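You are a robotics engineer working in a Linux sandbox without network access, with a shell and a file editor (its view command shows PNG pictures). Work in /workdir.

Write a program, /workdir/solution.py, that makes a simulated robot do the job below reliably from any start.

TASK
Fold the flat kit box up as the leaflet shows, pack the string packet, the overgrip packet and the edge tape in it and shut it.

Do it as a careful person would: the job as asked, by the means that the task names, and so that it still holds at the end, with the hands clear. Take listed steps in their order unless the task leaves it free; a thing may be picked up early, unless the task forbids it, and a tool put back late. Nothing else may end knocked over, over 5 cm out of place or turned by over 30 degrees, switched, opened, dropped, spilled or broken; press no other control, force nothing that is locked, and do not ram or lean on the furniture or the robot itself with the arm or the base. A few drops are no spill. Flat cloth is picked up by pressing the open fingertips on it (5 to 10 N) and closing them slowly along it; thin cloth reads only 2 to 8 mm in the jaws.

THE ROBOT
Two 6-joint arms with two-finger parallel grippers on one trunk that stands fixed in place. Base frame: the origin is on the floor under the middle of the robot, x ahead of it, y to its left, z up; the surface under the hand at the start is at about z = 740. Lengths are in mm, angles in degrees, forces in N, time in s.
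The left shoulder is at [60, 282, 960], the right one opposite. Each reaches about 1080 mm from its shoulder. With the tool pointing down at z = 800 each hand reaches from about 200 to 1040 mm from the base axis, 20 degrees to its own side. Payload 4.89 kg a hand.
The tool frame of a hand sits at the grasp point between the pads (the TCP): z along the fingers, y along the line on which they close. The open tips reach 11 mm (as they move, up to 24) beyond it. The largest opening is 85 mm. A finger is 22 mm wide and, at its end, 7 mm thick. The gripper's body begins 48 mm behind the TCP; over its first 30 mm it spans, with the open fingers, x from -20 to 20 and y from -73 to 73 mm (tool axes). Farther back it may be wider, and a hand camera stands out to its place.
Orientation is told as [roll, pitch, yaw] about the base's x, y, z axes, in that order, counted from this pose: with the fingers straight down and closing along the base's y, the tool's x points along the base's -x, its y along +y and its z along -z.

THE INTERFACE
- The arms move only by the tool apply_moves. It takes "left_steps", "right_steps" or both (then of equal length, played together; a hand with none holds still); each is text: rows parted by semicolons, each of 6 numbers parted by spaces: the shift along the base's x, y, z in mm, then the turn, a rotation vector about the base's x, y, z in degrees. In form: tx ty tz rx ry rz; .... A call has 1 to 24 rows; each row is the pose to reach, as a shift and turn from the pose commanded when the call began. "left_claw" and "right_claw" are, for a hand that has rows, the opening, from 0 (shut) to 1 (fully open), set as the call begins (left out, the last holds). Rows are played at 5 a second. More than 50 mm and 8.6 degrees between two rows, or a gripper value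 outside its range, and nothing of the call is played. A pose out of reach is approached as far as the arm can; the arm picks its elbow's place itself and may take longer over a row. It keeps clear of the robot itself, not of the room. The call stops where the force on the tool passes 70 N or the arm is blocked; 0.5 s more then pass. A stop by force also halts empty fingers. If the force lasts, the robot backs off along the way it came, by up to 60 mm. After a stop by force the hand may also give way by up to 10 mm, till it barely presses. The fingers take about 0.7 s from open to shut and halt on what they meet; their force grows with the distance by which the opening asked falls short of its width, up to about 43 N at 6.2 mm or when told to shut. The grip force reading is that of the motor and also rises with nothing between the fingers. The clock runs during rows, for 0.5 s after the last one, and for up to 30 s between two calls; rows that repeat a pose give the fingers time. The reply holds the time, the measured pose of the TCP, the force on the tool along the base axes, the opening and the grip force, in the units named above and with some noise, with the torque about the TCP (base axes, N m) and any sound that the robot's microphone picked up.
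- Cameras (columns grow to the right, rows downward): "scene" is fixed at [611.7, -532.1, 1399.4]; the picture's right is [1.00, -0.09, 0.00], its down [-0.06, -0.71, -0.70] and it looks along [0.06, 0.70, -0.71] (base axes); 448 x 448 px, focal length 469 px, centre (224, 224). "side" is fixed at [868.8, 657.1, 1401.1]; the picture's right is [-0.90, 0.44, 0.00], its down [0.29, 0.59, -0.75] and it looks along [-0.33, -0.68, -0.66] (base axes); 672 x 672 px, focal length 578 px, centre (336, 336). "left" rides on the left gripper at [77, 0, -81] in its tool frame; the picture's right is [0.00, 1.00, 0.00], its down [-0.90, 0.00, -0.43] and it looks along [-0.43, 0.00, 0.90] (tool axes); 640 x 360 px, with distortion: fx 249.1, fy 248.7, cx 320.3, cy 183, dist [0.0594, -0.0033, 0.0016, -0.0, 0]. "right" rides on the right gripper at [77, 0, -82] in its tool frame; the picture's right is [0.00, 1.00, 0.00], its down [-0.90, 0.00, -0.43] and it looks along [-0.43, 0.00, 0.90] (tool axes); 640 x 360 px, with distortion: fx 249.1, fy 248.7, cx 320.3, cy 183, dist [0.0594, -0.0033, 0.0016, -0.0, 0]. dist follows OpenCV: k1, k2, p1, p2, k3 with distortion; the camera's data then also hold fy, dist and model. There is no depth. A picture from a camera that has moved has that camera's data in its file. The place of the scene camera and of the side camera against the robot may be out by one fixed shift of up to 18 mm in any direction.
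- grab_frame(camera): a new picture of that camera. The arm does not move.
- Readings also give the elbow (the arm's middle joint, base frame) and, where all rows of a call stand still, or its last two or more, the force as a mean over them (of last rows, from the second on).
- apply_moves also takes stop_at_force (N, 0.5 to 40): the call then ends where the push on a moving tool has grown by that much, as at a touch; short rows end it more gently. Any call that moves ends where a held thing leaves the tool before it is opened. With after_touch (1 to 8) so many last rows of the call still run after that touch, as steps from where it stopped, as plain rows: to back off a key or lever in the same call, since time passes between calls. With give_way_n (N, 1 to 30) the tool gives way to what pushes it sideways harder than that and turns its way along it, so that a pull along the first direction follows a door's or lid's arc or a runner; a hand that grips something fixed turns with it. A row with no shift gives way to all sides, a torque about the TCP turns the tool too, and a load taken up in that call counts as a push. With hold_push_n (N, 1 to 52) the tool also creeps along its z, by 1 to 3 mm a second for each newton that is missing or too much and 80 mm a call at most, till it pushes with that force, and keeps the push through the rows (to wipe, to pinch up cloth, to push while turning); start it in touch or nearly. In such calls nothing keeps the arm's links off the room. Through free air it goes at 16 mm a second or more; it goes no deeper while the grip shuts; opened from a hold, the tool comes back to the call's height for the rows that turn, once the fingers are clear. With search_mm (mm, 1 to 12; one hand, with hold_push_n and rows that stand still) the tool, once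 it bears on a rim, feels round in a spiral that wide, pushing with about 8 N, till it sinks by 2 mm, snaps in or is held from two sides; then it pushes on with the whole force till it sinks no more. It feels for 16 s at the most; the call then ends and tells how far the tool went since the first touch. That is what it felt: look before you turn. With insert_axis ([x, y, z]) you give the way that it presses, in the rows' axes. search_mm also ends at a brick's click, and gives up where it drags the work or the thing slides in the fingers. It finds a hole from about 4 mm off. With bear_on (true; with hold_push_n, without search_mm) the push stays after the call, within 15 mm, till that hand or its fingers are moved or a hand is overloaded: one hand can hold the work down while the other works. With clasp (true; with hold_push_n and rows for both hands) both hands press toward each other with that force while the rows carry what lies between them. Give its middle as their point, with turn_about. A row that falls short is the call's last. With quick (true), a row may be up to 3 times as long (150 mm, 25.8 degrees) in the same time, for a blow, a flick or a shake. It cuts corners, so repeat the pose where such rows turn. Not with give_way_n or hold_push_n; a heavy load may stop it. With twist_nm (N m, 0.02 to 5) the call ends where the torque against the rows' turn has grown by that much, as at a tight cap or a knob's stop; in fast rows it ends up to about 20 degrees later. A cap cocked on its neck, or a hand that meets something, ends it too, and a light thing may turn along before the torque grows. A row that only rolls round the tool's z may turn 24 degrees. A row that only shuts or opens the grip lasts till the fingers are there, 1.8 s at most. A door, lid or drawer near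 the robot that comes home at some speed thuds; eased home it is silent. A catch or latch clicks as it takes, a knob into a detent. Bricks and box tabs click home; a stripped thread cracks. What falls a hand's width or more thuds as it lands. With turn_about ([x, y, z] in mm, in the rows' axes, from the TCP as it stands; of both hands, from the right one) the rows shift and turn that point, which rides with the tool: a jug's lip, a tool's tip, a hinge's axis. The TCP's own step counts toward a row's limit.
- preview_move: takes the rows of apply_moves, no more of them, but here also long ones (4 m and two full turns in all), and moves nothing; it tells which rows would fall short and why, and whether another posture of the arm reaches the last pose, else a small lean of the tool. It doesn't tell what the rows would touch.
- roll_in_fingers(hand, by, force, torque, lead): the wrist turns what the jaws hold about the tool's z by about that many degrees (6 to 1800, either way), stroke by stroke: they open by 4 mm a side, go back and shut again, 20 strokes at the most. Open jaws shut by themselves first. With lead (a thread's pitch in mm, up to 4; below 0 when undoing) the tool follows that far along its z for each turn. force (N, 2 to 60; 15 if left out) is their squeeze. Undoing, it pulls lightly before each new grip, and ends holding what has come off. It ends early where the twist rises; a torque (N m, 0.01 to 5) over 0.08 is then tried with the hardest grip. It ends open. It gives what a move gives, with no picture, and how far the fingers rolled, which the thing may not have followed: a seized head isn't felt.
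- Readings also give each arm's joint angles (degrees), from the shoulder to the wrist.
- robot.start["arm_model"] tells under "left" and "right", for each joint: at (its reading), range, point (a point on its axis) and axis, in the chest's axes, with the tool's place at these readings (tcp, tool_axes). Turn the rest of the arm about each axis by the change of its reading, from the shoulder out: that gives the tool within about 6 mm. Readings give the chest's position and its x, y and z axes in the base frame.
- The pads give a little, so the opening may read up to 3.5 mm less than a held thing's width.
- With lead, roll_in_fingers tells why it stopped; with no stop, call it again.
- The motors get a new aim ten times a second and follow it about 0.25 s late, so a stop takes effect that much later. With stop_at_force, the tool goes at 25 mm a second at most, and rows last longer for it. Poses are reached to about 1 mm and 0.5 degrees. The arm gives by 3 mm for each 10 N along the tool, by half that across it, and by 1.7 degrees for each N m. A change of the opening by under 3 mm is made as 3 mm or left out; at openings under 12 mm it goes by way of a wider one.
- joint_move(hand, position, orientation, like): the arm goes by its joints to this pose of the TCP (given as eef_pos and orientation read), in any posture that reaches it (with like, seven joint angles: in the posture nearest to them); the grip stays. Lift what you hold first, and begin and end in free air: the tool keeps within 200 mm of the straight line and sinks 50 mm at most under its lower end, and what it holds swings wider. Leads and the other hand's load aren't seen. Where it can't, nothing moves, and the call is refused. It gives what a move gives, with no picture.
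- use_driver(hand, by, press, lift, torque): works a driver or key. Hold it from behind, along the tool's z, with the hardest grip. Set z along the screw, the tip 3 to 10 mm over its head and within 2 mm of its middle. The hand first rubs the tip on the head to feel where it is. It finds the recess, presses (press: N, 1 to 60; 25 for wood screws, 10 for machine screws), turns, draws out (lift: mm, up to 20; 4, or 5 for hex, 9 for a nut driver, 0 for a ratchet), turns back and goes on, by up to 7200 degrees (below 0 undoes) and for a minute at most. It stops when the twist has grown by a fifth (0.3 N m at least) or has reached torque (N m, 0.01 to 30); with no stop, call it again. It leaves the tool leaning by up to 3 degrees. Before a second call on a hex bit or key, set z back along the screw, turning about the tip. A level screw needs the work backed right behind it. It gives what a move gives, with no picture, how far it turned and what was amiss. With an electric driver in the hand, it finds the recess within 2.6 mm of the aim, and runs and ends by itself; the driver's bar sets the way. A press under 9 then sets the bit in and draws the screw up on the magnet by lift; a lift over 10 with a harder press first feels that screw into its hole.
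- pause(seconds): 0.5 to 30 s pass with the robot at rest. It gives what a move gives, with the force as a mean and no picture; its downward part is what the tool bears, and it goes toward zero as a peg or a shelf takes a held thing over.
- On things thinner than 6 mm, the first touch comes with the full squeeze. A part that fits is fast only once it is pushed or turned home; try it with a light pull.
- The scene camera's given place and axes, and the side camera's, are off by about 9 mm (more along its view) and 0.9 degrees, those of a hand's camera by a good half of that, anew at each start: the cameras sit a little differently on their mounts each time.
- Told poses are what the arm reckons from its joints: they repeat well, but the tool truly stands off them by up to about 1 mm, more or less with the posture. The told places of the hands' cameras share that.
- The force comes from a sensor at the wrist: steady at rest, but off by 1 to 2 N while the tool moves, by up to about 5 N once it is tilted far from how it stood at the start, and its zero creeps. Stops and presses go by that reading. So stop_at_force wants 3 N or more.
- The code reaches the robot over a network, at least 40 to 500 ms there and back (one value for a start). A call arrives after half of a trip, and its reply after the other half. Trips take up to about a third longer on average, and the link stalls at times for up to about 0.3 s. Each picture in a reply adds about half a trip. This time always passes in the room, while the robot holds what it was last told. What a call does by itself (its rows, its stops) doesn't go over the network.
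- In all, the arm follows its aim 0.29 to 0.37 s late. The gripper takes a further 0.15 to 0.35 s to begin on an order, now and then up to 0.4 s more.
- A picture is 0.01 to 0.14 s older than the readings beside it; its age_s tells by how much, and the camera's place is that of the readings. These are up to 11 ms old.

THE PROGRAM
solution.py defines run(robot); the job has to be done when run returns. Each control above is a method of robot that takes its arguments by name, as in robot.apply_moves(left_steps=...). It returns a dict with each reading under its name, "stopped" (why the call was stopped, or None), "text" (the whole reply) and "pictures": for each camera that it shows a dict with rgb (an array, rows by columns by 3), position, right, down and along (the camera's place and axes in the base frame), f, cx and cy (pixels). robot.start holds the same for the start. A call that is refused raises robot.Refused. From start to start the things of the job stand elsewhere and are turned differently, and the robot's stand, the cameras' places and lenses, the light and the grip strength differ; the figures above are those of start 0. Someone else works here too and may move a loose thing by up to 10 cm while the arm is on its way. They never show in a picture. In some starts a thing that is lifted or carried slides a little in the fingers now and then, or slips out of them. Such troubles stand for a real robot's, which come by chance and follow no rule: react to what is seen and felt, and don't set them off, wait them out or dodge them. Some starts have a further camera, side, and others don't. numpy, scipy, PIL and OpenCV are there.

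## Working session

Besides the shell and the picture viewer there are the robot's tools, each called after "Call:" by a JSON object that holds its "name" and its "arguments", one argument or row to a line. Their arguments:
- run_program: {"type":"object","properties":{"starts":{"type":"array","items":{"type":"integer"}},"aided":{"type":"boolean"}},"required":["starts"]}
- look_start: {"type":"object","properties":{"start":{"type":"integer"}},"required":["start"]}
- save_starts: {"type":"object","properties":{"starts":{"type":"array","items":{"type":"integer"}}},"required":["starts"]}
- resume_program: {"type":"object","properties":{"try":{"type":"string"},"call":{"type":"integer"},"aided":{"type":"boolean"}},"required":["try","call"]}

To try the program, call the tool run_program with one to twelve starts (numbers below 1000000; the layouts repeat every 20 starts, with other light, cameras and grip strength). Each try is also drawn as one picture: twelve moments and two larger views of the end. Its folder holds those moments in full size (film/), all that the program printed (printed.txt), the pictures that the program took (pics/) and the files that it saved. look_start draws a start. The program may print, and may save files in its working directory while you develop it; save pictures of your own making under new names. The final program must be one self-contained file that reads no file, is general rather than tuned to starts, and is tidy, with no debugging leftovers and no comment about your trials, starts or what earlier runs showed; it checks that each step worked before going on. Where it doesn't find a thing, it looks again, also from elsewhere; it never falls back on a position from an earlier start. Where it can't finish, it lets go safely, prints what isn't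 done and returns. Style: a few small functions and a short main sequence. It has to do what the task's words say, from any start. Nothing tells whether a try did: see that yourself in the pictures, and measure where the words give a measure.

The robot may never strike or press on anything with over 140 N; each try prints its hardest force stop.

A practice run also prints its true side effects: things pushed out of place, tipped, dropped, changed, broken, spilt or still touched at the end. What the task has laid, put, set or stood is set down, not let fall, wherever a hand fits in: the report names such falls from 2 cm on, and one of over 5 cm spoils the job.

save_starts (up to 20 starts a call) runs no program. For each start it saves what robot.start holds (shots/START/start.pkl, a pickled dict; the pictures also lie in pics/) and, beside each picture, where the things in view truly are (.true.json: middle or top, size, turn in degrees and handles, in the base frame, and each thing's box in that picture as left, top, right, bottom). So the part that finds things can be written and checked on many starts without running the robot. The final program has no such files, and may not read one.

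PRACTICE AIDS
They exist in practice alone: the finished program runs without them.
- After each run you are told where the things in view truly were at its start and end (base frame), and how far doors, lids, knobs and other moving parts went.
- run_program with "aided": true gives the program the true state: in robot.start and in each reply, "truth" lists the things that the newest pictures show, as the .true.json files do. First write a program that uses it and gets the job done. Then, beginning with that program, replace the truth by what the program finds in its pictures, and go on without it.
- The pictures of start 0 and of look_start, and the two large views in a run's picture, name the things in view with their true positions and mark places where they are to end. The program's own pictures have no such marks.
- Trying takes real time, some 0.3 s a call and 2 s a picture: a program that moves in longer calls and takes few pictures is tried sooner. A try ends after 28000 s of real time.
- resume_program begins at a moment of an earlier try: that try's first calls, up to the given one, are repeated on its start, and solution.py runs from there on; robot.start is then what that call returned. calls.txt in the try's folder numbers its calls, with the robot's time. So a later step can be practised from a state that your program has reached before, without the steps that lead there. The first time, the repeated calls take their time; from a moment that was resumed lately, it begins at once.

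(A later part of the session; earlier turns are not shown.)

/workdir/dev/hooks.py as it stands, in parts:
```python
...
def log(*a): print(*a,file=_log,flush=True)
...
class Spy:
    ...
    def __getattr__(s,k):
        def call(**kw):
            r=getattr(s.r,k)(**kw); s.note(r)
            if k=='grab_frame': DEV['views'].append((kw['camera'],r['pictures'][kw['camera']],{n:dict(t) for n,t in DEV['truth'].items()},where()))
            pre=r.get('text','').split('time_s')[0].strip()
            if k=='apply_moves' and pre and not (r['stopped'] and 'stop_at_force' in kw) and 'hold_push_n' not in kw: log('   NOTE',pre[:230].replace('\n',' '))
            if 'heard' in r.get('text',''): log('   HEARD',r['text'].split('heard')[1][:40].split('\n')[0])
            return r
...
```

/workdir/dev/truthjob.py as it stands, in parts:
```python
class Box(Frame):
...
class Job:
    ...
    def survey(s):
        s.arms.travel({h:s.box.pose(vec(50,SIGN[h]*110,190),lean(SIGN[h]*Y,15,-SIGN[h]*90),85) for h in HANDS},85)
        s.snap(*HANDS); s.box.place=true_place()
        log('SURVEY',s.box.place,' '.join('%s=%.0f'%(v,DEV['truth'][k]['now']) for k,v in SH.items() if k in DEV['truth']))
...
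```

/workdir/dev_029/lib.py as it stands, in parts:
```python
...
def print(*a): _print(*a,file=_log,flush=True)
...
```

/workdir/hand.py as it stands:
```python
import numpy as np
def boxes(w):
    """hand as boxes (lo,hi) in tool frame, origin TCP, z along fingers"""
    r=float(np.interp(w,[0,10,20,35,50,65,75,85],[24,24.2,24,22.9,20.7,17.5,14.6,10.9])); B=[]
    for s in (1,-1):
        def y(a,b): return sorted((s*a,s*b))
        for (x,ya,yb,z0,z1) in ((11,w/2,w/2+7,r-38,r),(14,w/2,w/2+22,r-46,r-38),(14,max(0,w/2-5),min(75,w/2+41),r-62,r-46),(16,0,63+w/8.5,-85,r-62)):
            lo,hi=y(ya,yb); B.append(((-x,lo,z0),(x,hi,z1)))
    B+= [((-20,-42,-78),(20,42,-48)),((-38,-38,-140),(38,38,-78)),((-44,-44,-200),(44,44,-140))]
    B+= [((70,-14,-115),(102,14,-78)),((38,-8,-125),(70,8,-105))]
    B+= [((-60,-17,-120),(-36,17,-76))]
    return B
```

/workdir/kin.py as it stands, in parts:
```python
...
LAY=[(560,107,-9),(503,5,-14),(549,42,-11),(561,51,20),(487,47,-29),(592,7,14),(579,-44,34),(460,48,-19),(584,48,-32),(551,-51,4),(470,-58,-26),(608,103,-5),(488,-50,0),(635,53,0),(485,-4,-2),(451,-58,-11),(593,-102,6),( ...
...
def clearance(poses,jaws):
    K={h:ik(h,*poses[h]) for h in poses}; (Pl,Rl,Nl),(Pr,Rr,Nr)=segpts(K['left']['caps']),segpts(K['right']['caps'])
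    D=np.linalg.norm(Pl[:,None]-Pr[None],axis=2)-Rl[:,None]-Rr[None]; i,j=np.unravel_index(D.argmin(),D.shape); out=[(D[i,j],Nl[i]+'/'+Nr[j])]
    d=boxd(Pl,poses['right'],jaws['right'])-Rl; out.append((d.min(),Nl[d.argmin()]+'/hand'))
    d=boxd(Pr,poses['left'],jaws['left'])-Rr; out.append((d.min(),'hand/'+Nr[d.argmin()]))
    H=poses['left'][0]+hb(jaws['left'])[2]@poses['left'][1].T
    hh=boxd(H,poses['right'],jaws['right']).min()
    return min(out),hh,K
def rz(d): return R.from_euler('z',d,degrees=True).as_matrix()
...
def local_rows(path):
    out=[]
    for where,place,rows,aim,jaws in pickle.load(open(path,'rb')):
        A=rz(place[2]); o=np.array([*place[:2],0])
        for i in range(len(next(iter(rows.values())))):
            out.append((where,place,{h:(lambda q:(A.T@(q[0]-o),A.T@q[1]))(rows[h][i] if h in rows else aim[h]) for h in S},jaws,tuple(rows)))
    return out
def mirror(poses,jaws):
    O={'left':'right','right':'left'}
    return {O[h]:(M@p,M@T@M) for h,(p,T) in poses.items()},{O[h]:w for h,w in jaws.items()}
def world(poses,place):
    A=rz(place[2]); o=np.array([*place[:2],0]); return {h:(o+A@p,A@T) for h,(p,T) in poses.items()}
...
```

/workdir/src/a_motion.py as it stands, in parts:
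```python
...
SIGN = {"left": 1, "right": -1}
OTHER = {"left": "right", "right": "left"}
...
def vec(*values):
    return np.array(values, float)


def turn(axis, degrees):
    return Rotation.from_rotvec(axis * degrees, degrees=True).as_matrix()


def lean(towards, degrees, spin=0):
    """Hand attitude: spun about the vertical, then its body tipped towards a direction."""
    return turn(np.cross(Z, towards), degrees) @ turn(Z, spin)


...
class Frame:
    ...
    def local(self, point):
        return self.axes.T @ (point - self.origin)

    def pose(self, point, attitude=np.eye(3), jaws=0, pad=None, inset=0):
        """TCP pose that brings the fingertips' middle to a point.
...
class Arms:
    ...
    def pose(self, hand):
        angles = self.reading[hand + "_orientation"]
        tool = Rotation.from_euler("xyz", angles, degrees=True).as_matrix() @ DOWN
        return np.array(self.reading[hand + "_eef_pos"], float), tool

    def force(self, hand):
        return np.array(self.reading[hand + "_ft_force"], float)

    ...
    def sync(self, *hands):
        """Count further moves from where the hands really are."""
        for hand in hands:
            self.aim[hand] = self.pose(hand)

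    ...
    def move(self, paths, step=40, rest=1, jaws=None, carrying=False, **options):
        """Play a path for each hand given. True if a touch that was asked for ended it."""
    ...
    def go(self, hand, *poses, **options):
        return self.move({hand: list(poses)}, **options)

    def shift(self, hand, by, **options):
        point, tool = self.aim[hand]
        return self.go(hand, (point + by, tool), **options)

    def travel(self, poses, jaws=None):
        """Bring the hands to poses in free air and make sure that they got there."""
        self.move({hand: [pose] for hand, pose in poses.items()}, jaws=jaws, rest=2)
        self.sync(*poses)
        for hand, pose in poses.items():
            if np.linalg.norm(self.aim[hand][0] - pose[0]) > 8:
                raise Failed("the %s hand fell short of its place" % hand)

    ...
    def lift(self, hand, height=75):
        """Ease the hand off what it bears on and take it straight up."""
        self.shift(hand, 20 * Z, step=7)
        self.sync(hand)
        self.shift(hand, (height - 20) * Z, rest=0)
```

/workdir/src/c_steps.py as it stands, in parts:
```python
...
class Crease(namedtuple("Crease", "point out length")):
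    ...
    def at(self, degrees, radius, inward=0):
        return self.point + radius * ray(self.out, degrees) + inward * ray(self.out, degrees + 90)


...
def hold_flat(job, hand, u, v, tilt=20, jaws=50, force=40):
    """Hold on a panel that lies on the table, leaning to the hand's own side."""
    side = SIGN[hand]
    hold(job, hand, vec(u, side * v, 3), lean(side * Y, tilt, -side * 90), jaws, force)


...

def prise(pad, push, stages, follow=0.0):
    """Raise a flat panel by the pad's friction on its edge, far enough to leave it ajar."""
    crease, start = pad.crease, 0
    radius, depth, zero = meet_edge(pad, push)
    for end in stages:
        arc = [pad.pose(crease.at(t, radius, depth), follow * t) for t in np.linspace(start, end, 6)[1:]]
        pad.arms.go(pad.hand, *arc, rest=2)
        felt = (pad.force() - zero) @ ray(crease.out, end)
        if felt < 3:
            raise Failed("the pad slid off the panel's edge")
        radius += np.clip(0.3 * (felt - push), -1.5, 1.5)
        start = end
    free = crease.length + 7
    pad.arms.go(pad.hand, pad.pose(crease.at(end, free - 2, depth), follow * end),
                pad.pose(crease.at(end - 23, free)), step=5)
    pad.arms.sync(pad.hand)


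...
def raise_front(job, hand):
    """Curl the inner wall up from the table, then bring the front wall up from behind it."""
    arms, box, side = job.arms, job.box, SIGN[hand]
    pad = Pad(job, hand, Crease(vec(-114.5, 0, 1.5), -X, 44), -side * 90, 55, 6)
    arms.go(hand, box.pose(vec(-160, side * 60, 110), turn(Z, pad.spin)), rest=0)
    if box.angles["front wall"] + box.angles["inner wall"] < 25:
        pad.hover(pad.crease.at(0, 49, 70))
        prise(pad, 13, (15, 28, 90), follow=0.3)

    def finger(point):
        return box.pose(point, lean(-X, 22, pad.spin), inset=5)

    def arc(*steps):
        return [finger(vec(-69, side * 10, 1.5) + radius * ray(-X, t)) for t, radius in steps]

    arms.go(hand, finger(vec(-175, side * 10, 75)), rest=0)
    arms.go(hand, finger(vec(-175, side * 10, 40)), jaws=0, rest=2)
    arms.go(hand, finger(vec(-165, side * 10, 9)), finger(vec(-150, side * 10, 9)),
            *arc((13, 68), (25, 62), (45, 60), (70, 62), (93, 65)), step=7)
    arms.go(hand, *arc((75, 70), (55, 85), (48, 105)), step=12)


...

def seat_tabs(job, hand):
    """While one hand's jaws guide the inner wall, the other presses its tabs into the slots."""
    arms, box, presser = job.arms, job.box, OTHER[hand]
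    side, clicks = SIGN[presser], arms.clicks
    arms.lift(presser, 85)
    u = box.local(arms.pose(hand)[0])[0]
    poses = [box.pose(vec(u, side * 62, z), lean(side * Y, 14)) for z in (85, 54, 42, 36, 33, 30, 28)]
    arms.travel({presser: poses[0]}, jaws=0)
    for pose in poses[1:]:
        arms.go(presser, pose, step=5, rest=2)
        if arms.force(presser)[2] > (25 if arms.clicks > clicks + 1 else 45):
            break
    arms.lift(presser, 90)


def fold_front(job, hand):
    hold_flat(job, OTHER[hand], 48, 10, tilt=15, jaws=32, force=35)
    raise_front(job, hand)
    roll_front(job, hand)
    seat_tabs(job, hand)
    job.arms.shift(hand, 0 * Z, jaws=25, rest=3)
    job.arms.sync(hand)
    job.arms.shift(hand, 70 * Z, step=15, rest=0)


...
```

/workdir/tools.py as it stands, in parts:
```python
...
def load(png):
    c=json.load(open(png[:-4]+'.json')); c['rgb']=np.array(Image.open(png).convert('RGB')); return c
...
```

```bash
cd /workdir; cat > chk.py <<'EOF'
from kin import *
from multiprocessing import Pool
rows=local_rows(sys.argv[1] if len(sys.argv)>1 else 'runs/030_start10/rows.pkl')
p0=rows[0][1]
# label by step
steps=[];cur=None;n=0
marks=['fold_side','fold_side','fold_ears','fold_ears','fold_front','draw','wing','wing','flap','raise_back','look','shut']
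lab=[];i=-1;prev='survey'
for r in rows:
    w=r[0].split('<')[-1]
    if prev=='survey' and w!='survey': i+=1
    prev=w; lab.append(i)
def one(a):
    li,mir=a; L=np.array(LAY[li],float); res={}
    for j,(r,l) in enumerate(zip(rows,lab)):
        if j%2: continue
        where,place,poses,jaws,mv=r
        du=(rz(p0[2]).T@np.array([*(place-p0)[:2],0]))[0]
        pl=L+np.array([*(rz(L[2])@[du,0,0])[:2],0])
        if mir: poses,jaws=mirror(poses,jaws)
        c,hh,K=clearance(world(poses,pl),jaws)
        e=res.setdefault(l,dict(c=(999,''),hh=999,reach=999,j7=0,q4=0))
        if c[0]<e['c'][0]: e['c']=(c[0],c[1],where.split('<')[-1])
        e['hh']=min(e['hh'],hh); e['reach']=min(e['reach'],*[k['reach'] for k in K.values()]); e['j7']=max(e['j7'],*[abs(k['j7']) for k in K.values()]); e['q4']=max(e['q4'],*[k['q4'] for k in K.values()])
    return res
if __name__=='__main__':
    print(len(rows),max(lab),[next(r[0] for r,l in zip(rows,lab) if l==i) for i in range(max(lab)+1)])
    jobs=[(i,m) for i in np.argsort([l[2] for l in LAY]) for m in (0,1)]
    with Pool() as P: out=P.map(one,jobs)
    for (i,m),res in zip(jobs,out):
        print(i,LAY[i],'RL'[m],' '.join('%d:%.0f%s%s%s'%(l,e['c'][0],('['+e['c'][1]+' '+e['c'][2]+']') if e['c'][0]<28 else '',' REACH%.0f'%e['reach'] if e['reach']<25 else '',' J7=%.0f'%e['j7'] if e['j7']>165 else '') for l,e in res.items() if e['c'][0]<40 or e['reach']<25 or e['j7']>165))
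    print({l:round(e['hh']) for l,e in out[0].items()})
EOF
nproc; time python3 chk.py
```

```text
2
1756 12 ['_rows', '_rows<hold', '_rows<hold', '_rows<hold', '_rows<hold', '_rows<hold', '_rows<draw_nearer', '_rows<hold', '_rows<hold', '_rows<hold', '_rows<hold', '_rows', '_rows<hold']
8 (584, 48, -32) R 5:-36[w2/w2 prise] 9:36
8 (584, 48, -32) L 5:-9[w3/hand prise] 9:36 12:39
4 (487, 47, -29) R 5:-25[w2/w2 prise] 9:36
4 (487, 47, -29) L 5:-9[w3/hand prise] 9:36
10 (470, -58, -26) R 5:-9[hand/w3 prise] 9:36
10 (470, -58, -26) L 5:-9[w3/hand prise] 9:36
7 (460, 48, -19) R 5:-9[hand/w3 prise] 9:36
7 (460, 48, -19) L 5:-9[w3/hand prise] 9:36
17 (555, 56, -19) R 5:-12[w2/w2 prise] 9:36
17 (555, 56, -19) L 5:-9[w3/hand prise] 9:36
1 (503, 5, -14) R 5:-9[hand/w3 prise] 9:36
1 (503, 5, -14) L 5:-9[w3/hand prise] 9:36
18 (536, -53, -14) R 5:-9[hand/w3 prise] 9:36
18 (536, -53, -14) L 5:-9[w3/hand prise] 9:36
15 (451, -58, -11) R 5:-9[hand/w3 prise] 9:36
15 (451, -58, -11) L 5:-9[w3/hand prise] 9:36
2 (549, 42, -11) R 5:-9[hand/w3 prise] 9:36
2 (549, 42, -11) L 5:-9[w3/hand prise] 9:36
0 (560, 107, -9) R 5:-9[hand/w3 prise] 9:36
0 (560, 107, -9) L 5:-9[w3/hand prise] 9:36
11 (608, 103, -5) R 5:-9[hand/w3 prise] 9:36 REACH3
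11 (608, 103, -5) L 5:-9[w3/hand prise] 9:36
14 (485, -4, -2) R 5:-9[hand/w3 prise] 9:36
14 (485, -4, -2) L 5:-9[w3/hand prise] 9:36
12 (488, -50, 0) R 5:-9[hand/w3 prise] 9:36
12 (488, -50, 0) L 5:-9[w3/hand prise] 9:36
13 (635, 53, 0) R 5:-9[hand/w3 prise] 9:36 REACH-6 10:56 REACH23 12:53 REACH19
13 (635, 53, 0) L 5:-9[w3/hand prise] 9:36
9 (551, -51, 4) R 5:-9[hand/w3 prise] 9:36
9 (551, -51, 4) L 5:-9[w3/hand prise] 9:36
16 (593, -102, 6) R 5:-9[hand/w3 prise] 9:36
16 (593, -102, 6) L 5:-9[w3/hand prise] 9:36 REACH19
5 (592, 7, 14) R 5:-9[hand/w3 prise] 9:36
5 (592, 7, 14) L 5:-9[w3/hand prise] 9:36
3 (561, 51, 20) R 5:-9[hand/w3 prise] 9:36 REACH22
3 (561, 51, 20) L 5:-9[w3/hand prise] 9:36
19 (549, -3, 27) R 5:-9[hand/w3 prise] 9:36
19 (549, -3, 27) L 5:-18[w2/w2 prise] 9:36
6 (579, -44, 34) R 5:-9[hand/w3 prise] 9:36 12:36
6 (579, -44, 34) L 5:-38[w2/w2 prise] 9:36
{0: 77, 1: 2, 2: 0, 3: 11, 4: 11, 5: 0, 6: 53, 7: 1, 8: 1, 9: 5, 10: 52, 11: 149, 12: 25}
real	0m17.110s
user	0m33.606s
sys	0m0.060s
```

```bash
cd /workdir; grep -nE " (20[5-9]|26[5-9]|27[01])\.[0-9] s" runs/030_start13/calls.txt; grep -nE " (20[8-9]|21[01]|27[2-8])\.[0-9] s" runs/030_start10/calls.txt;  grep -nE " (22[0-7])\.[0-9] s" runs/030_start6/calls.txt; ls dev
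```

```text
107:107 207.3 s apply_moves
108:108 207.3 s grab_frame
109:109 207.5 s grab_frame
110:110 209.5 s apply_moves
111:111 209.6 s grab_frame
140:140 266.1 s apply_moves
141:141 267.8 s apply_moves
142:142 269.7 s apply_moves
143:143 271.1 s apply_moves
104:104 210.5 s apply_moves
105:105 210.6 s grab_frame
106:106 210.7 s grab_frame
137:137 272.5 s apply_moves
138:138 274.9 s apply_moves
139:139 276.8 s apply_moves
140:140 278.3 s apply_moves
107:107 220.6 s apply_moves
108:108 224.3 s apply_moves
109:109 224.4 s grab_frame
110:110 224.7 s grab_frame
111:111 226.8 s apply_moves
112:112 227.0 s grab_frame
e1.py
e2.py
e3.py
e4.py
e5.py
e6.py
hooks.py
lib.py
s1.py
s2.py
s3.py
s4.py
truthjob.py
```

```bash
cd /workdir
python3 - <<'EOF'
import re
s=open('src/c_steps.py').read()
a=s.index('def seat_tabs'); b=s.index('def fold_front')
s=s[:a]+'''def seat_tabs(job, hand):
    """While one hand's jaws guide the inner wall, the other presses its tabs into the slots."""
    arms, box, presser = job.arms, job.box, OTHER[hand]
    side, clicks = SIGN[presser], arms.clicks
    arms.lift(presser, 85)
    u = box.local(arms.pose(hand)[0])[0]

    def guide(z):
        return box.pose(vec(u - 1, -side * 52, z), turn(Z, side * 90))

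    def press(z):
        return box.pose(vec(u, side * 62, z), lean(side * Y, 14))

    arms.travel({presser: press(85)}, jaws=0)
    arms.go(presser, press(54), press(43), step=8, rest=2)
    arms.go(hand, guide(14), jaws=7, rest=3)
    for z, lower in ((38, 12), (34, 10), (31, 8), (28, 7), (25, 6)):
        arms.move({presser: [press(z)], hand: [guide(lower)]}, step=3, rest=2)
        if arms.force(presser)[2] > (25 if arms.clicks > clicks + 1 else 50):
            break
    arms.lift(presser, 90)


'''+s[b:]
s=s.replace('''def prise(pad, push, stages, follow=0.0):
    """Raise a flat panel by the pad's friction on its edge, far enough to leave it ajar."""
''','''def prise(pad, push, stages, follow=0):
    """Raise a flat panel by the pad's friction on its edge, far enough to leave it ajar."""
''').replace('''arc = [pad.pose(crease.at(t, radius, depth), follow * t) for t in np.linspace(start, end, 6)[1:]]''','''arc = [pad.pose(crease.at(t, radius, depth), min(0.3 * t, follow))
               for t in np.linspace(start, end, 6)[1:]]''').replace('depth), follow * end),','depth), follow),').replace("prise(pad, 13, (15, 28, 90), follow=0.3)","prise(pad, 13, (15, 28, 82), follow=15)").replace("hold_flat(job, OTHER[hand], 48, 10, tilt=15, jaws=32, force=35)","hold_flat(job, OTHER[hand], 48, 10, tilt=17, jaws=32, force=45)")
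open('src/c_steps.py','w').write(s)
EOF
cat > dev/r1.py <<'EOF'
def run(robot):
    job=Job(robot); arms=job.arms; job.box=Box(635,53,0); hand='right'
    seat_tabs(job,hand)
    job.arms.shift(hand, 0 * Z, jaws=25, rest=3)
    job.arms.sync(hand)
    job.arms.shift(hand, 70 * Z, step=15, rest=0)
    job.survey()
EOF
./mk2 src/a_motion.py src/c_steps.py dev/truthjob.py dev/r1.py dev/hooks.py
```

```text
(no output)
```

Call:
{"name": "resume_program", "arguments": {
  "try": "030_start13",
  "call": 141,
  "aided": true
}}

```text
start 13: the program ran to its end; ended at 294 s after 15 calls; force stops 0; side effects: none; picture: runs/031_start13/film.png
truly, at the start (base frame, mm): flat kit box middle [635.0, 53.0, 741.0], turned -90.0 degrees; string packet middle [612.0, 304.0, 748.0], turned -60.0 degrees; flat kit box inside top [636.0, 53.0, 743.0], turned -90.0 degrees; overgrip packet middle [596.0, -231.0, 749.0], turned -91.0 degrees; edge tape middle [757.0, -199.0, 749.0], turned -88.0 degrees; flat kit box left side middle [635.0, 172.0, 741.0], turned to 0.0 degrees (shut 90.0, open 0.0); flat kit box left front ear middle [542.0, 172.0, 741.0], turned to -0.0 degrees (shut 90.0, open 0.0); flat kit box left back ear middle [725.0, 171.0, 741.0], turned to 0.0 degrees (shut 90.0, open 0.0); flat kit box left lid wing middle [814.0, 161.0, 741.0], turned to 0.0 degrees (shut 90.0, open 0.0); flat kit box front wall middle [544.0, 54.0, 741.0], turned to -0.0 degrees (shut 90.0, open 0.0); flat kit box wall top middle [519.0, 54.0, 741.0], turned to -0.0 degrees (shut 90.0, open 0.0); flat kit box back wall middle [725.0, 53.0, 741.0], turned to -0.0 degrees (shut 90.0, open 0.0); flat kit box inner wall middle [495.0, 54.0, 741.0], turned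 to 0.0 degrees (shut 90.0, open 0.0); flat kit box right side middle [635.0, -65.0, 741.0], turned to 0.0 degrees (shut 90.0, open 0.0); flat kit box lid middle [811.0, 53.0, 741.0], turned to 0.0 degrees (shut 90.0, open 0.0); flat kit box right back ear middle [725.0, -65.0, 741.0], turned to 0.0 degrees (shut 90.0, open 0.0)
truly, at the end (base frame, mm): flat kit box middle [637.0, 54.0, 742.0], turned -90.0 degrees; string packet middle [612.0, 304.0, 748.0], turned -60.0 degrees; flat kit box inside top [639.0, 54.0, 743.0], turned -90.0 degrees; overgrip packet middle [596.0, -231.0, 749.0], turned -91.0 degrees; edge tape middle [757.0, -199.0, 749.0], turned -88.0 degrees; flat kit box right back ear middle [704.0, -19.0, 763.0], turned to 86.6 degrees (shut 90.0, open 0.0); flat kit box right side middle [637.0, -43.0, 763.0], turned to 88.8 degrees (shut 90.0, open 0.0); flat kit box left back ear middle [704.0, 126.0, 763.0], turned to 87.9 degrees (shut 90.0, open 0.0); flat kit box left side middle [638.0, 151.0, 763.0], turned to 88.8 degrees (shut 90.0, open 0.0); flat kit box right front ear middle [571.0, -16.0, 764.0], turned to 89.5 degrees (shut 90.0, open 0.0); flat kit box left front ear middle [572.0, 124.0, 764.0], turned to 89.5 degrees (shut 90.0, open 0.0); flat kit box wall top middle [571.0, 54.0, 785.0], turned to 79.4 degrees (shut 90.0, open 0.0); flat kit box back wall middle [728.0, 54.0, 741.0], turned to -0.0 degrees (shut 90.0, open 0.0); flat kit box inner wall middle [575.0, 54.0, 765.0], turned to 99.5 degrees (shut 90.0, open 0.0); flat kit box right lid wing middle [816.0, -55.0, 742.0], turned to -0.0 degrees (shut 90.0, open 0.0); flat kit box front wall middle [568.0, 54.0, 763.0], turned to 89.4 degrees (shut 90.0, open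 0.0)
truly, parts that move: flat kit box left side turns from 90 (shut) to 0 (open) degrees: 0 at the start, 0 to 144.2 on the way, 88.8 at the end; flat kit box left front ear turns from 90 (shut) to 0 (open) degrees: -0 at the start, -21.2 to 168.6 on the way, 89.5 at the end; flat kit box left back ear turns from 90 (shut) to 0 (open) degrees: 0 at the start, -21.2 to 169 on the way, 87.9 at the end; flat kit box left lid wing turns from 90 (shut) to 0 (open) degrees: 0 at the start, 0 to 0 on the way, -0 at the end; flat kit box front wall turns from 90 (shut) to 0 (open) degrees: -0 at the start, -0.2 to 90.6 on the way, 89.4 at the end; flat kit box wall top turns from 90 (shut) to 0 (open) degrees: -0 at the start, -0 to 81.1 on the way, 79.4 at the end; flat kit box back wall turns from 90 (shut) to 0 (open) degrees: -0 at the start, -0.1 to 0.3 on the way, -0 at the end; flat kit box inner wall turns from 90 (shut) to 0 (open) degrees: 0 at the start, 0 to 132.2 on the way, 99.5 at the end
```

```bash
cd /workdir; ./lg | cut -c1-200
```

```text
runs/031_start13
lift<seat_tabs t271 l(51.8 9.6 23.8) F(0.6 0.2 -0.8) w32 | LS=89 RS=89 LFE=90 RFE=90 LBE=88 RBE=87 FW=90 WT=44 IW=125 box(637.0 54.0 0.0)
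lift<seat_tabs t271 l(51.8 9.6 23.8) F(0.6 0.2 -0.8) w32 | 
lift<seat_tabs t272 l(51.9 9.7 89.2) F(0.6 0.4 -0.9) w32 | 
seat_tabs t276 l(-61.5 61.7 85.7) F(0.8 0.4 -0.5) w0 | 
seat_tabs t278 l(-60.9 62.1 49.5) F(-3.4 1.4 16.7) w0 | WT=46
seat_tabs t279 r(-62.9 -51.3 16.5) F(-1.4 0.8 6.6) w10 | WT=54 IW=122
seat_tabs t281 l(-59.0 62.1 46.9) F(1.7 0.8 19.9) w0 r(-63.3 -51.4 14.1) F(-1.8 0.5 4.8) w9 | WT=75 IW=105
   HEARD : click, click
seat_tabs t282 l(-58.6 62.1 46.2) F(0.1 1.0 26.5) w0 r(-63.0 -51.3 13.3) F(-2.1 0.3 7.4) w10 | WT=81 IW=100
lift<seat_tabs t284 l(-61.7 62.8 53.7) F(0.4 0.2 -1.0) w0 | 
lift<seat_tabs t285 l(-62.0 62.4 124.2) F(0.4 0.3 -0.9) w0 | 
 t288 r(-62.7 -51.3 13.5) F(0.0 0.0 0.2) w25 | WT=79
 t290 r(-63.4 -51.6 80.2) F(-0.2 -0.3 0.0) w25 | 
survey t293 l(49.9 109.3 189.6) F(0.2 -0.1 -0.7) w85 r(49.7 -110.7 187.4) F(0.0 -0.1 0.6) w85 | 
SURVEY [637.  54.   0.] LS=89 RS=89 LFE=90 RFE=90 LBE=88 RBE=87 FW=89 WT=79 IW=100 BW=-0 LID=0 RW=-0
```

```bash
cd /workdir
cat > vw.py <<'EOF'
import pickle, cv2, numpy as np
def views(run):
    out=[]
    for c,p,t,w in pickle.load(open('runs/%s/views.pkl'%run,'rb')):
        p=dict(p); p['rgb']=cv2.imdecode(p['rgb'],1); out.append((c,p,t,w))
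    return out
def grid(ims,cols,out,size=None):
    from PIL import Image
    ims=[cv2.resize(i,size,interpolation=cv2.INTER_AREA) if size else i for i in ims]
    while len(ims)%cols: ims.append(ims[0]*0)
    Image.fromarray(np.vstack([np.hstack(ims[i:i+cols]) for i in range(0,len(ims),cols)])).save(out)
EOF
python3 -c "
from vw import *
V=views('030_start10')
for i,(c,p,t,w) in enumerate(V): print(i,c,w,np.round(p['position']),end=' | ')
print(V[0][1].keys())
grid([V[i][1]['rgb'] for i in range(6)],2,'pics/t.png')
"
```

```text
0 left snap [ 403.  130. 1123.] | 1 right snap [ 404. -130. 1121.] | 2 left snap [ 458.   46. 1034.] | 3 right snap [ 382. -114. 1033.] | 4 left snap<survey [ 605.  109. 1000.] | 5 right snap<survey [ 425. -268.  998.] | 6 left snap<confirm_box [ 605.  109. 1000.] | 7 left snap<survey [605. 108. 999.] | 8 right snap<survey [ 425. -268.  998.] | 9 right snap<confirm_box [ 425. -268.  998.] | 10 left snap<survey [ 606.  107. 1000.] | 11 right snap<survey [ 425. -267.  999.] | 12 left snap<confirm_box [ 607.  107. 1000.] | 13 left snap<survey [607. 106. 999.] | 14 right snap<survey [ 425. -268.  998.] | 15 right snap<confirm_box [ 425. -268.  998.] | 16 left snap<survey [ 607.  108. 1000.] | 17 right snap<survey [ 425. -267.  998.] | 18 right snap<confirm_box [ 425. -267.  998.] | 19 left snap<survey [ 606.  106. 1000.] | 20 right snap<survey [ 425. -267.  998.] | 21 left snap<confirm_box [ 606.  106. 1000.] | 22 left snap<survey [568. 127. 999.] | 23 right snap<survey [ 386. -248.  998.] | 24 left snap<confirm_box [568. 127. 999.] | 25 left snap<survey [ 568.  125. 1000.] | 26 right snap<survey [ 386. -250.  998.] | 27 right snap<confirm_box [ 386. -250.  998.] | 28 left snap<survey [568. 125. 999.] | 29 right snap<survey [ 386. -249.  998.] | 30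 right snap<confirm_box [ 386. -249.  998.] | 31 left snap<survey [570. 125. 999.] | 32 right snap<survey [ 386. -248.  999.] | 33 right snap<confirm_box [ 385. -248.  999.] | 34 left snap<survey [ 569.  125. 1000.] | 35 right snap<survey [ 387. -250.  999.] | 36 left snap [ 426.  229. 1052.] | 37 right snap [ 427. -311. 1051.] | 38 left snap<survey [ 568.  124. 1000.] | 39 right snap<survey [ 387. -250.  999.] | 40 right snap<confirm_box [ 387. -250.  999.] | 41 left snap<survey [569. 123. 999.] | 42 right snap<survey [ 387. -250.  999.] | dict_keys(['position', 'right', 'down', 'along', 'f', 'cx', 'cy', 'fy', 'dist', 'model', 'age_s', 'rgb'])
```

View /workdir/pics/t.png

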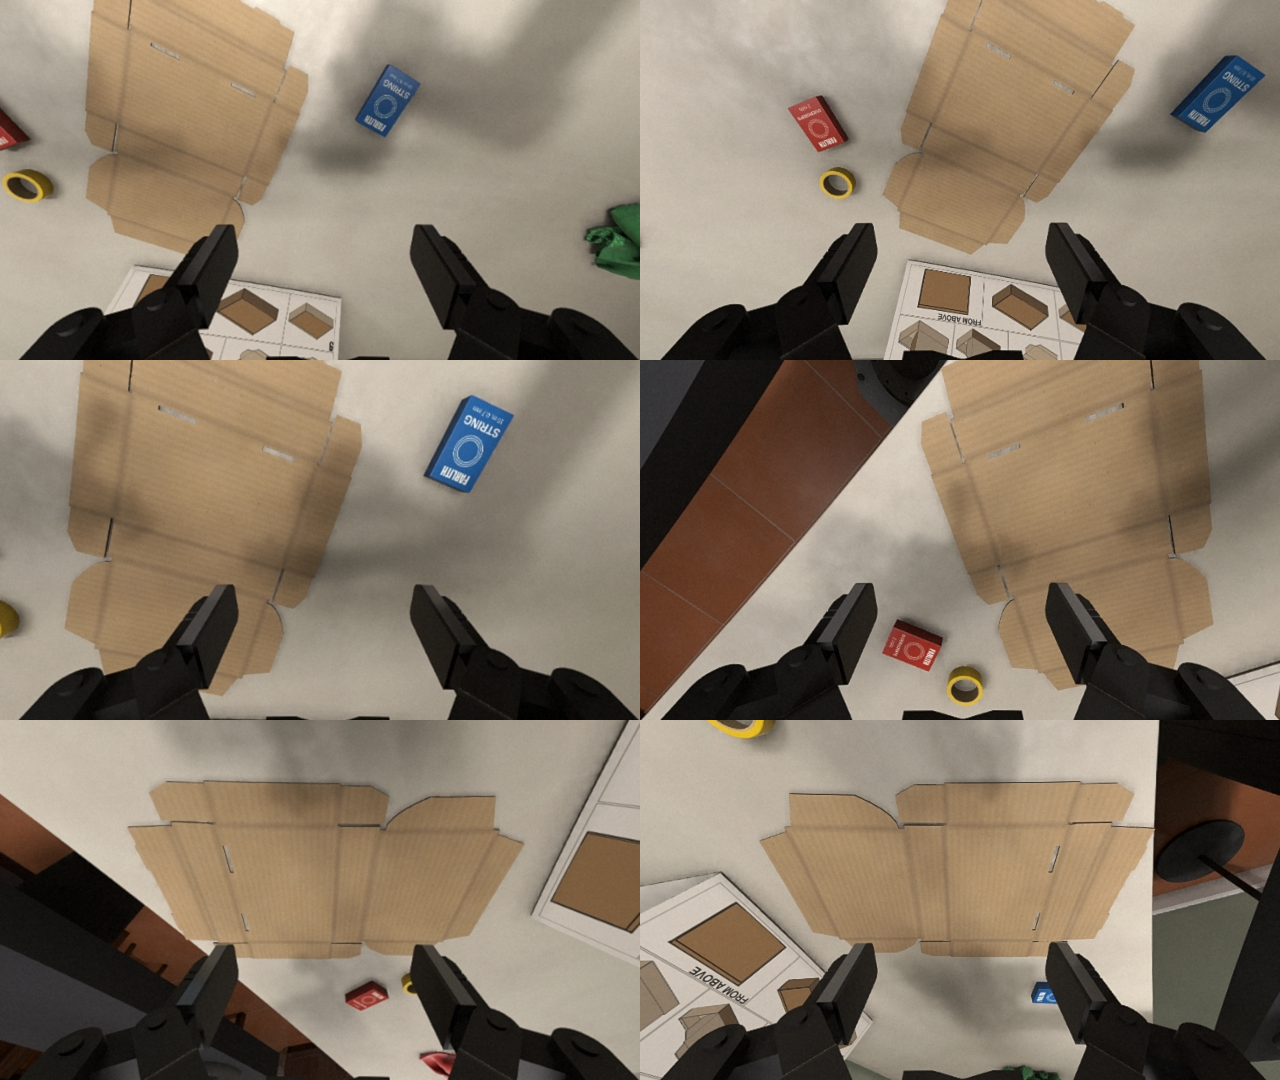

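```bash
cd /workdir; python3 -c "
from vw import *
V=views('030_start10')
grid([V[i][1]['rgb'][:300] for i in (7,8,16,17,18,19,31,32,34,35,41,42)],2,'pics/t.png')
"
```

```text
(no output)
```

View /workdir/pics/t.png

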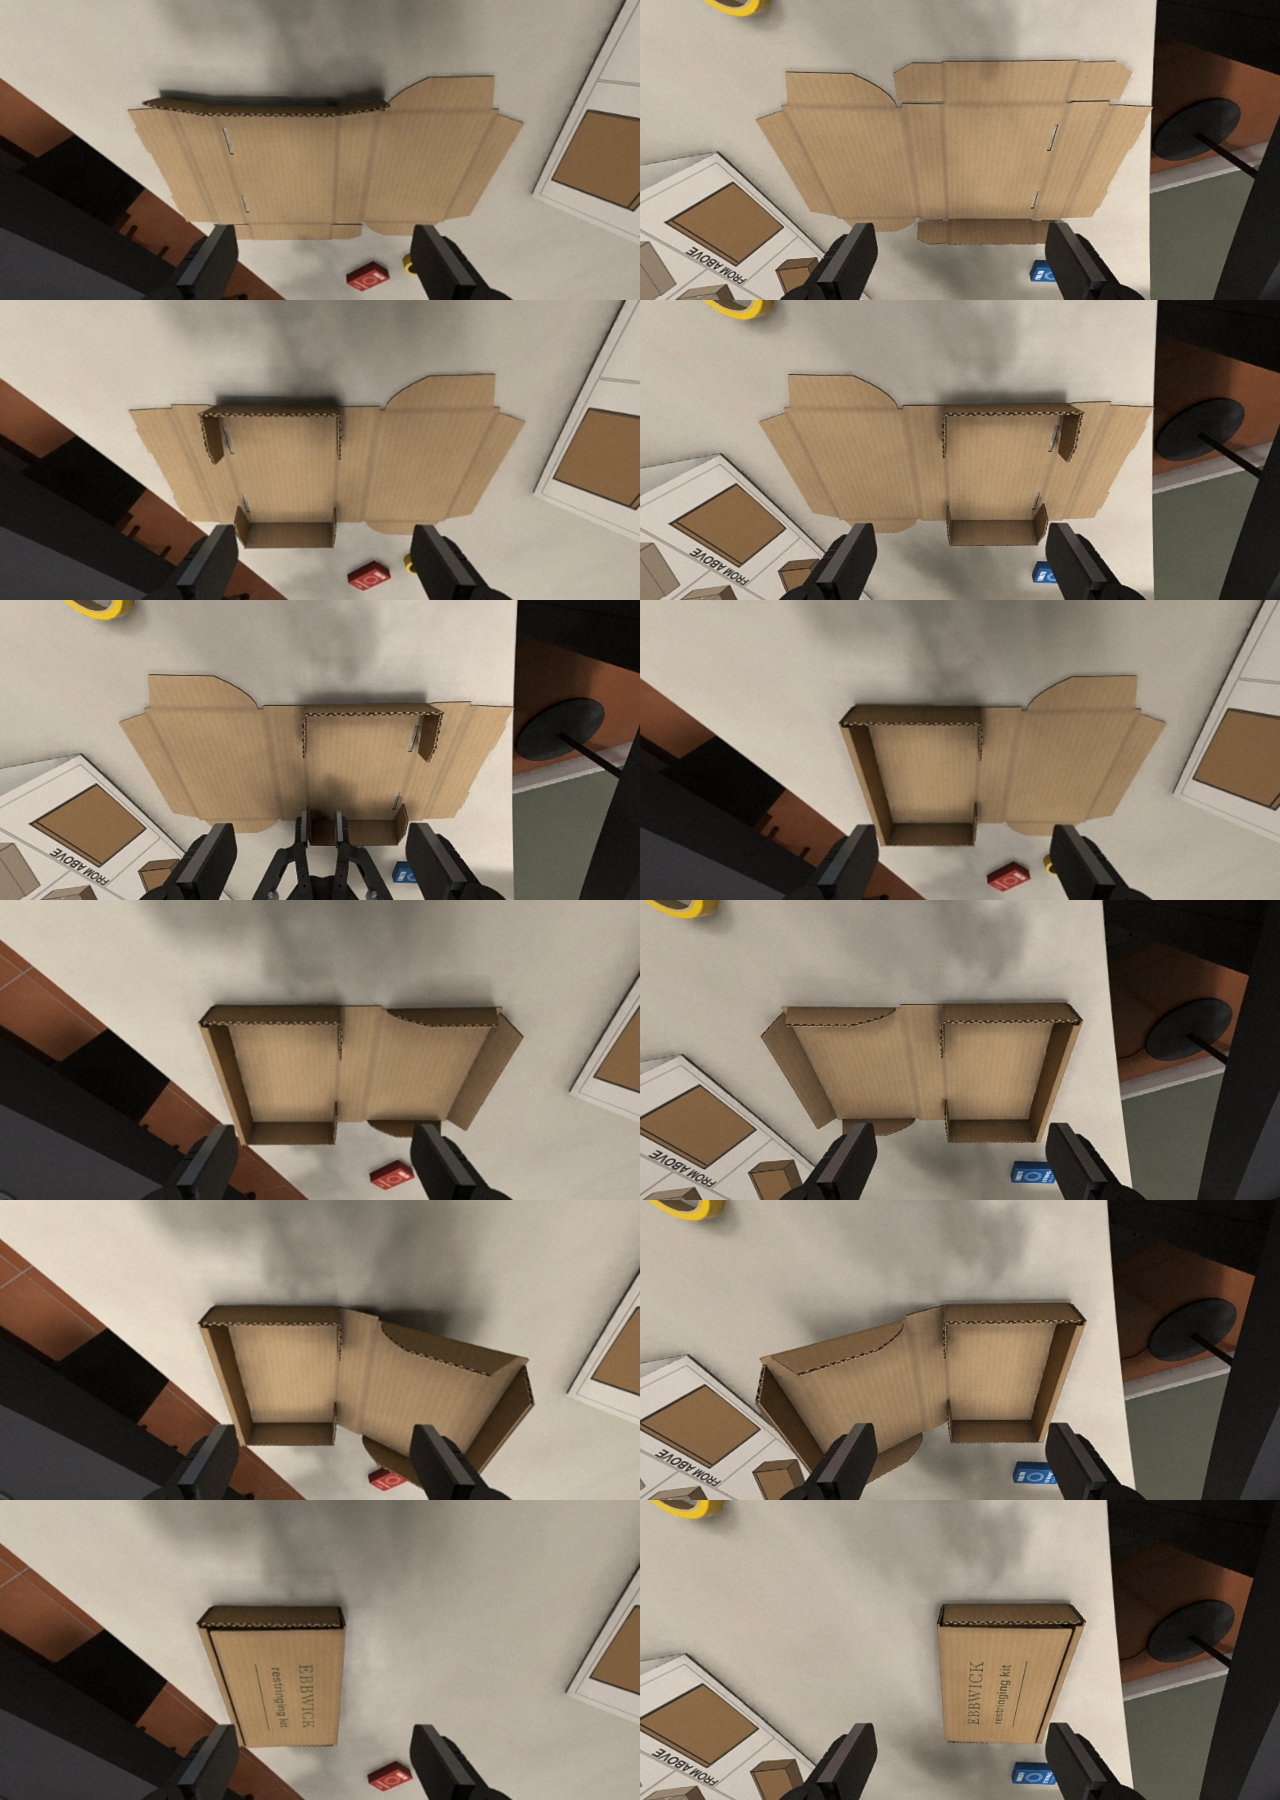

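```bash
cd /workdir; ls shots/0 shots/0/pics; python3 - <<'EOF'
from vw import *
import glob
from PIL import Image
ims=[]
for i in range(20):
    s=pickle.load(open('shots/%d/start.pkl'%i,'rb')); ims.append(s['pictures']['right']['rgb'])
grid(ims,4,'pics/t.png',(400,225))
import matplotlib; matplotlib.use('Agg'); import matplotlib.pyplot as plt
fig,ax=plt.subplots(2,4,figsize=(16,8))
V=views('030_start10'); V13=views('030_start13'); V6=views('030_start6')
for a,im in zip(ax.flat,[V[0][1]['rgb'],V[3][1]['rgb'],V[34][1]['rgb'],V[35][1]['rgb'],V13[16][1]['rgb'],V13[17][1]['rgb'],V6[16][1]['rgb'],V6[17][1]['rgb']]):
    f=cv2.GaussianBlur(im.astype('float32'),(0,0),0.8).reshape(-1,3); L=np.log(f+4)
    k=f.max(1)>30
    a.scatter((L[:,0]-L[:,1])[k][::5],(L[:,1]-L[:,2])[k][::5],c=f[k][::5]/255,s=1); a.set_xlim(-.4,1); a.set_ylim(-.4,1); a.grid()
plt.tight_layout(); plt.savefig('pics/t2.png',dpi=90)
EOF
```

```text
shots/0:
pics
start.pkl

shots/0/pics:
000_left.json
000_left.png
000_left.true.json
000_right.json
000_right.png
000_right.true.json
000_scene.json
000_scene.png
000_scene.true.json
000_side.json
000_side.png
000_side.true.jsonTraceback (most recent call last):
  File "<stdin>", line 8, in <module>
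ModuleNotFoundError: No module named 'matplotlib'
```

View /workdir/pics/t.png

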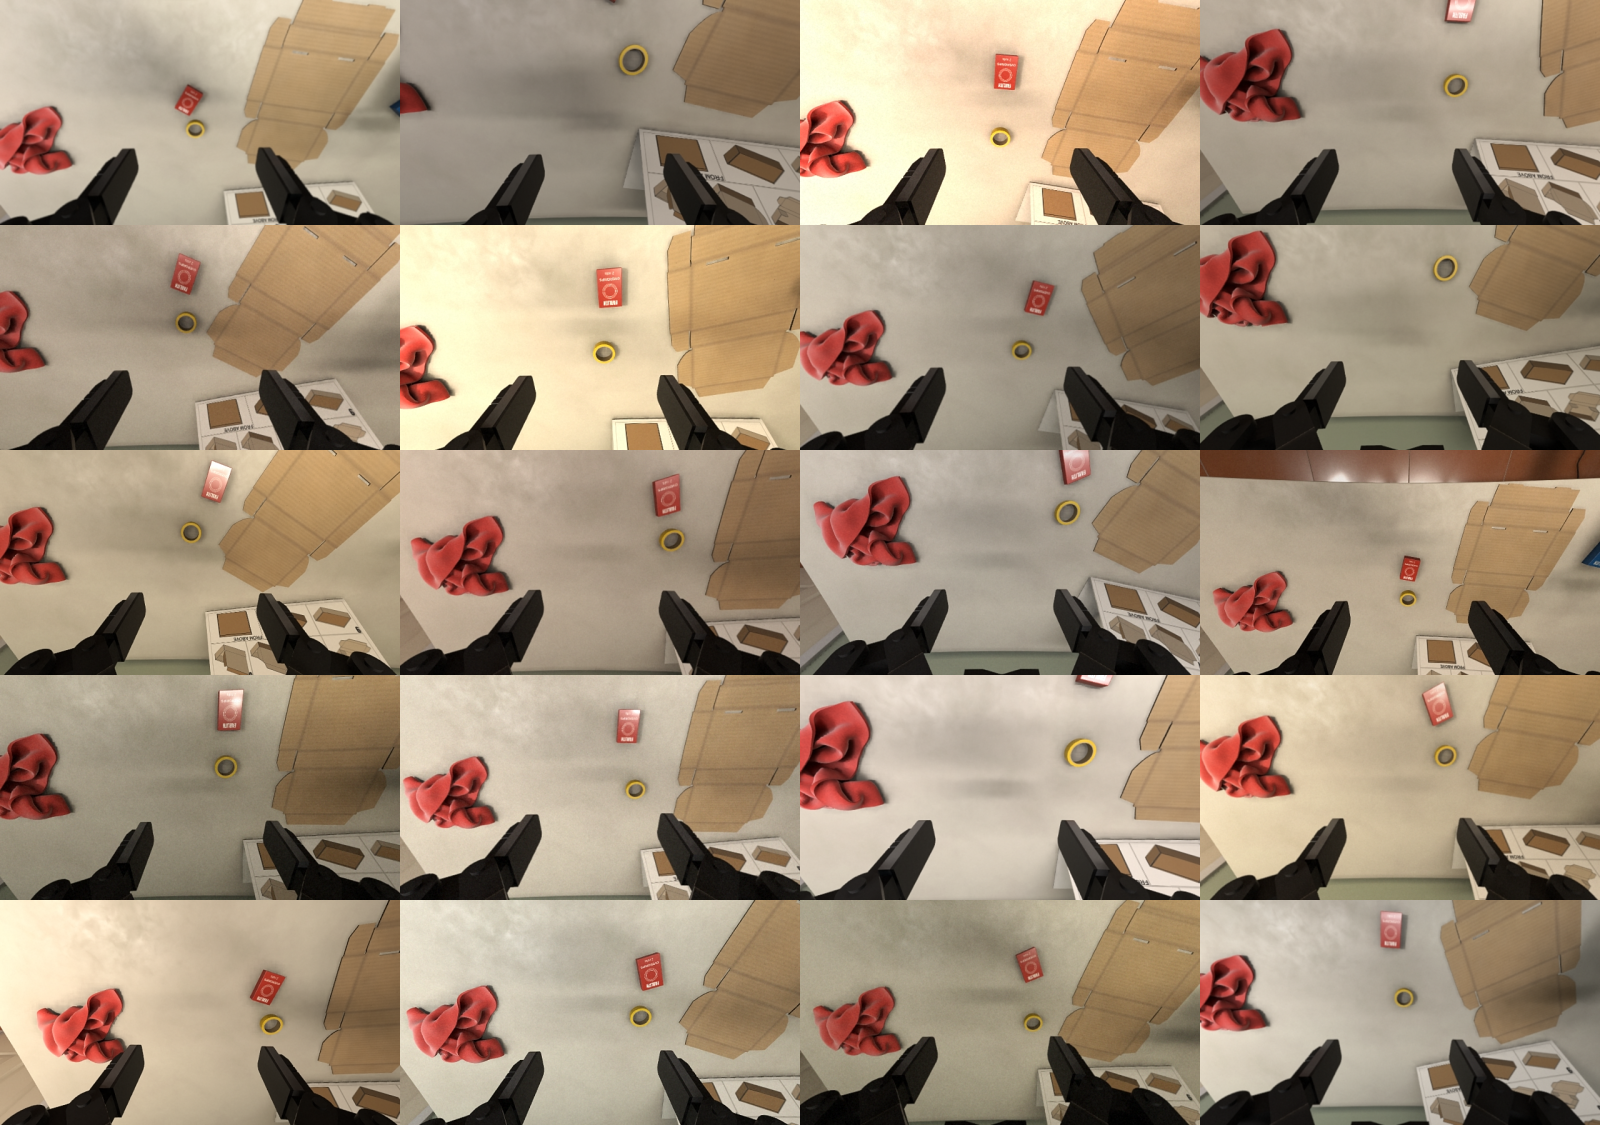

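View /workdir/pics/t2.png

```text
The path /workdir/pics/t2.png does not exist. Please provide a valid path.
```

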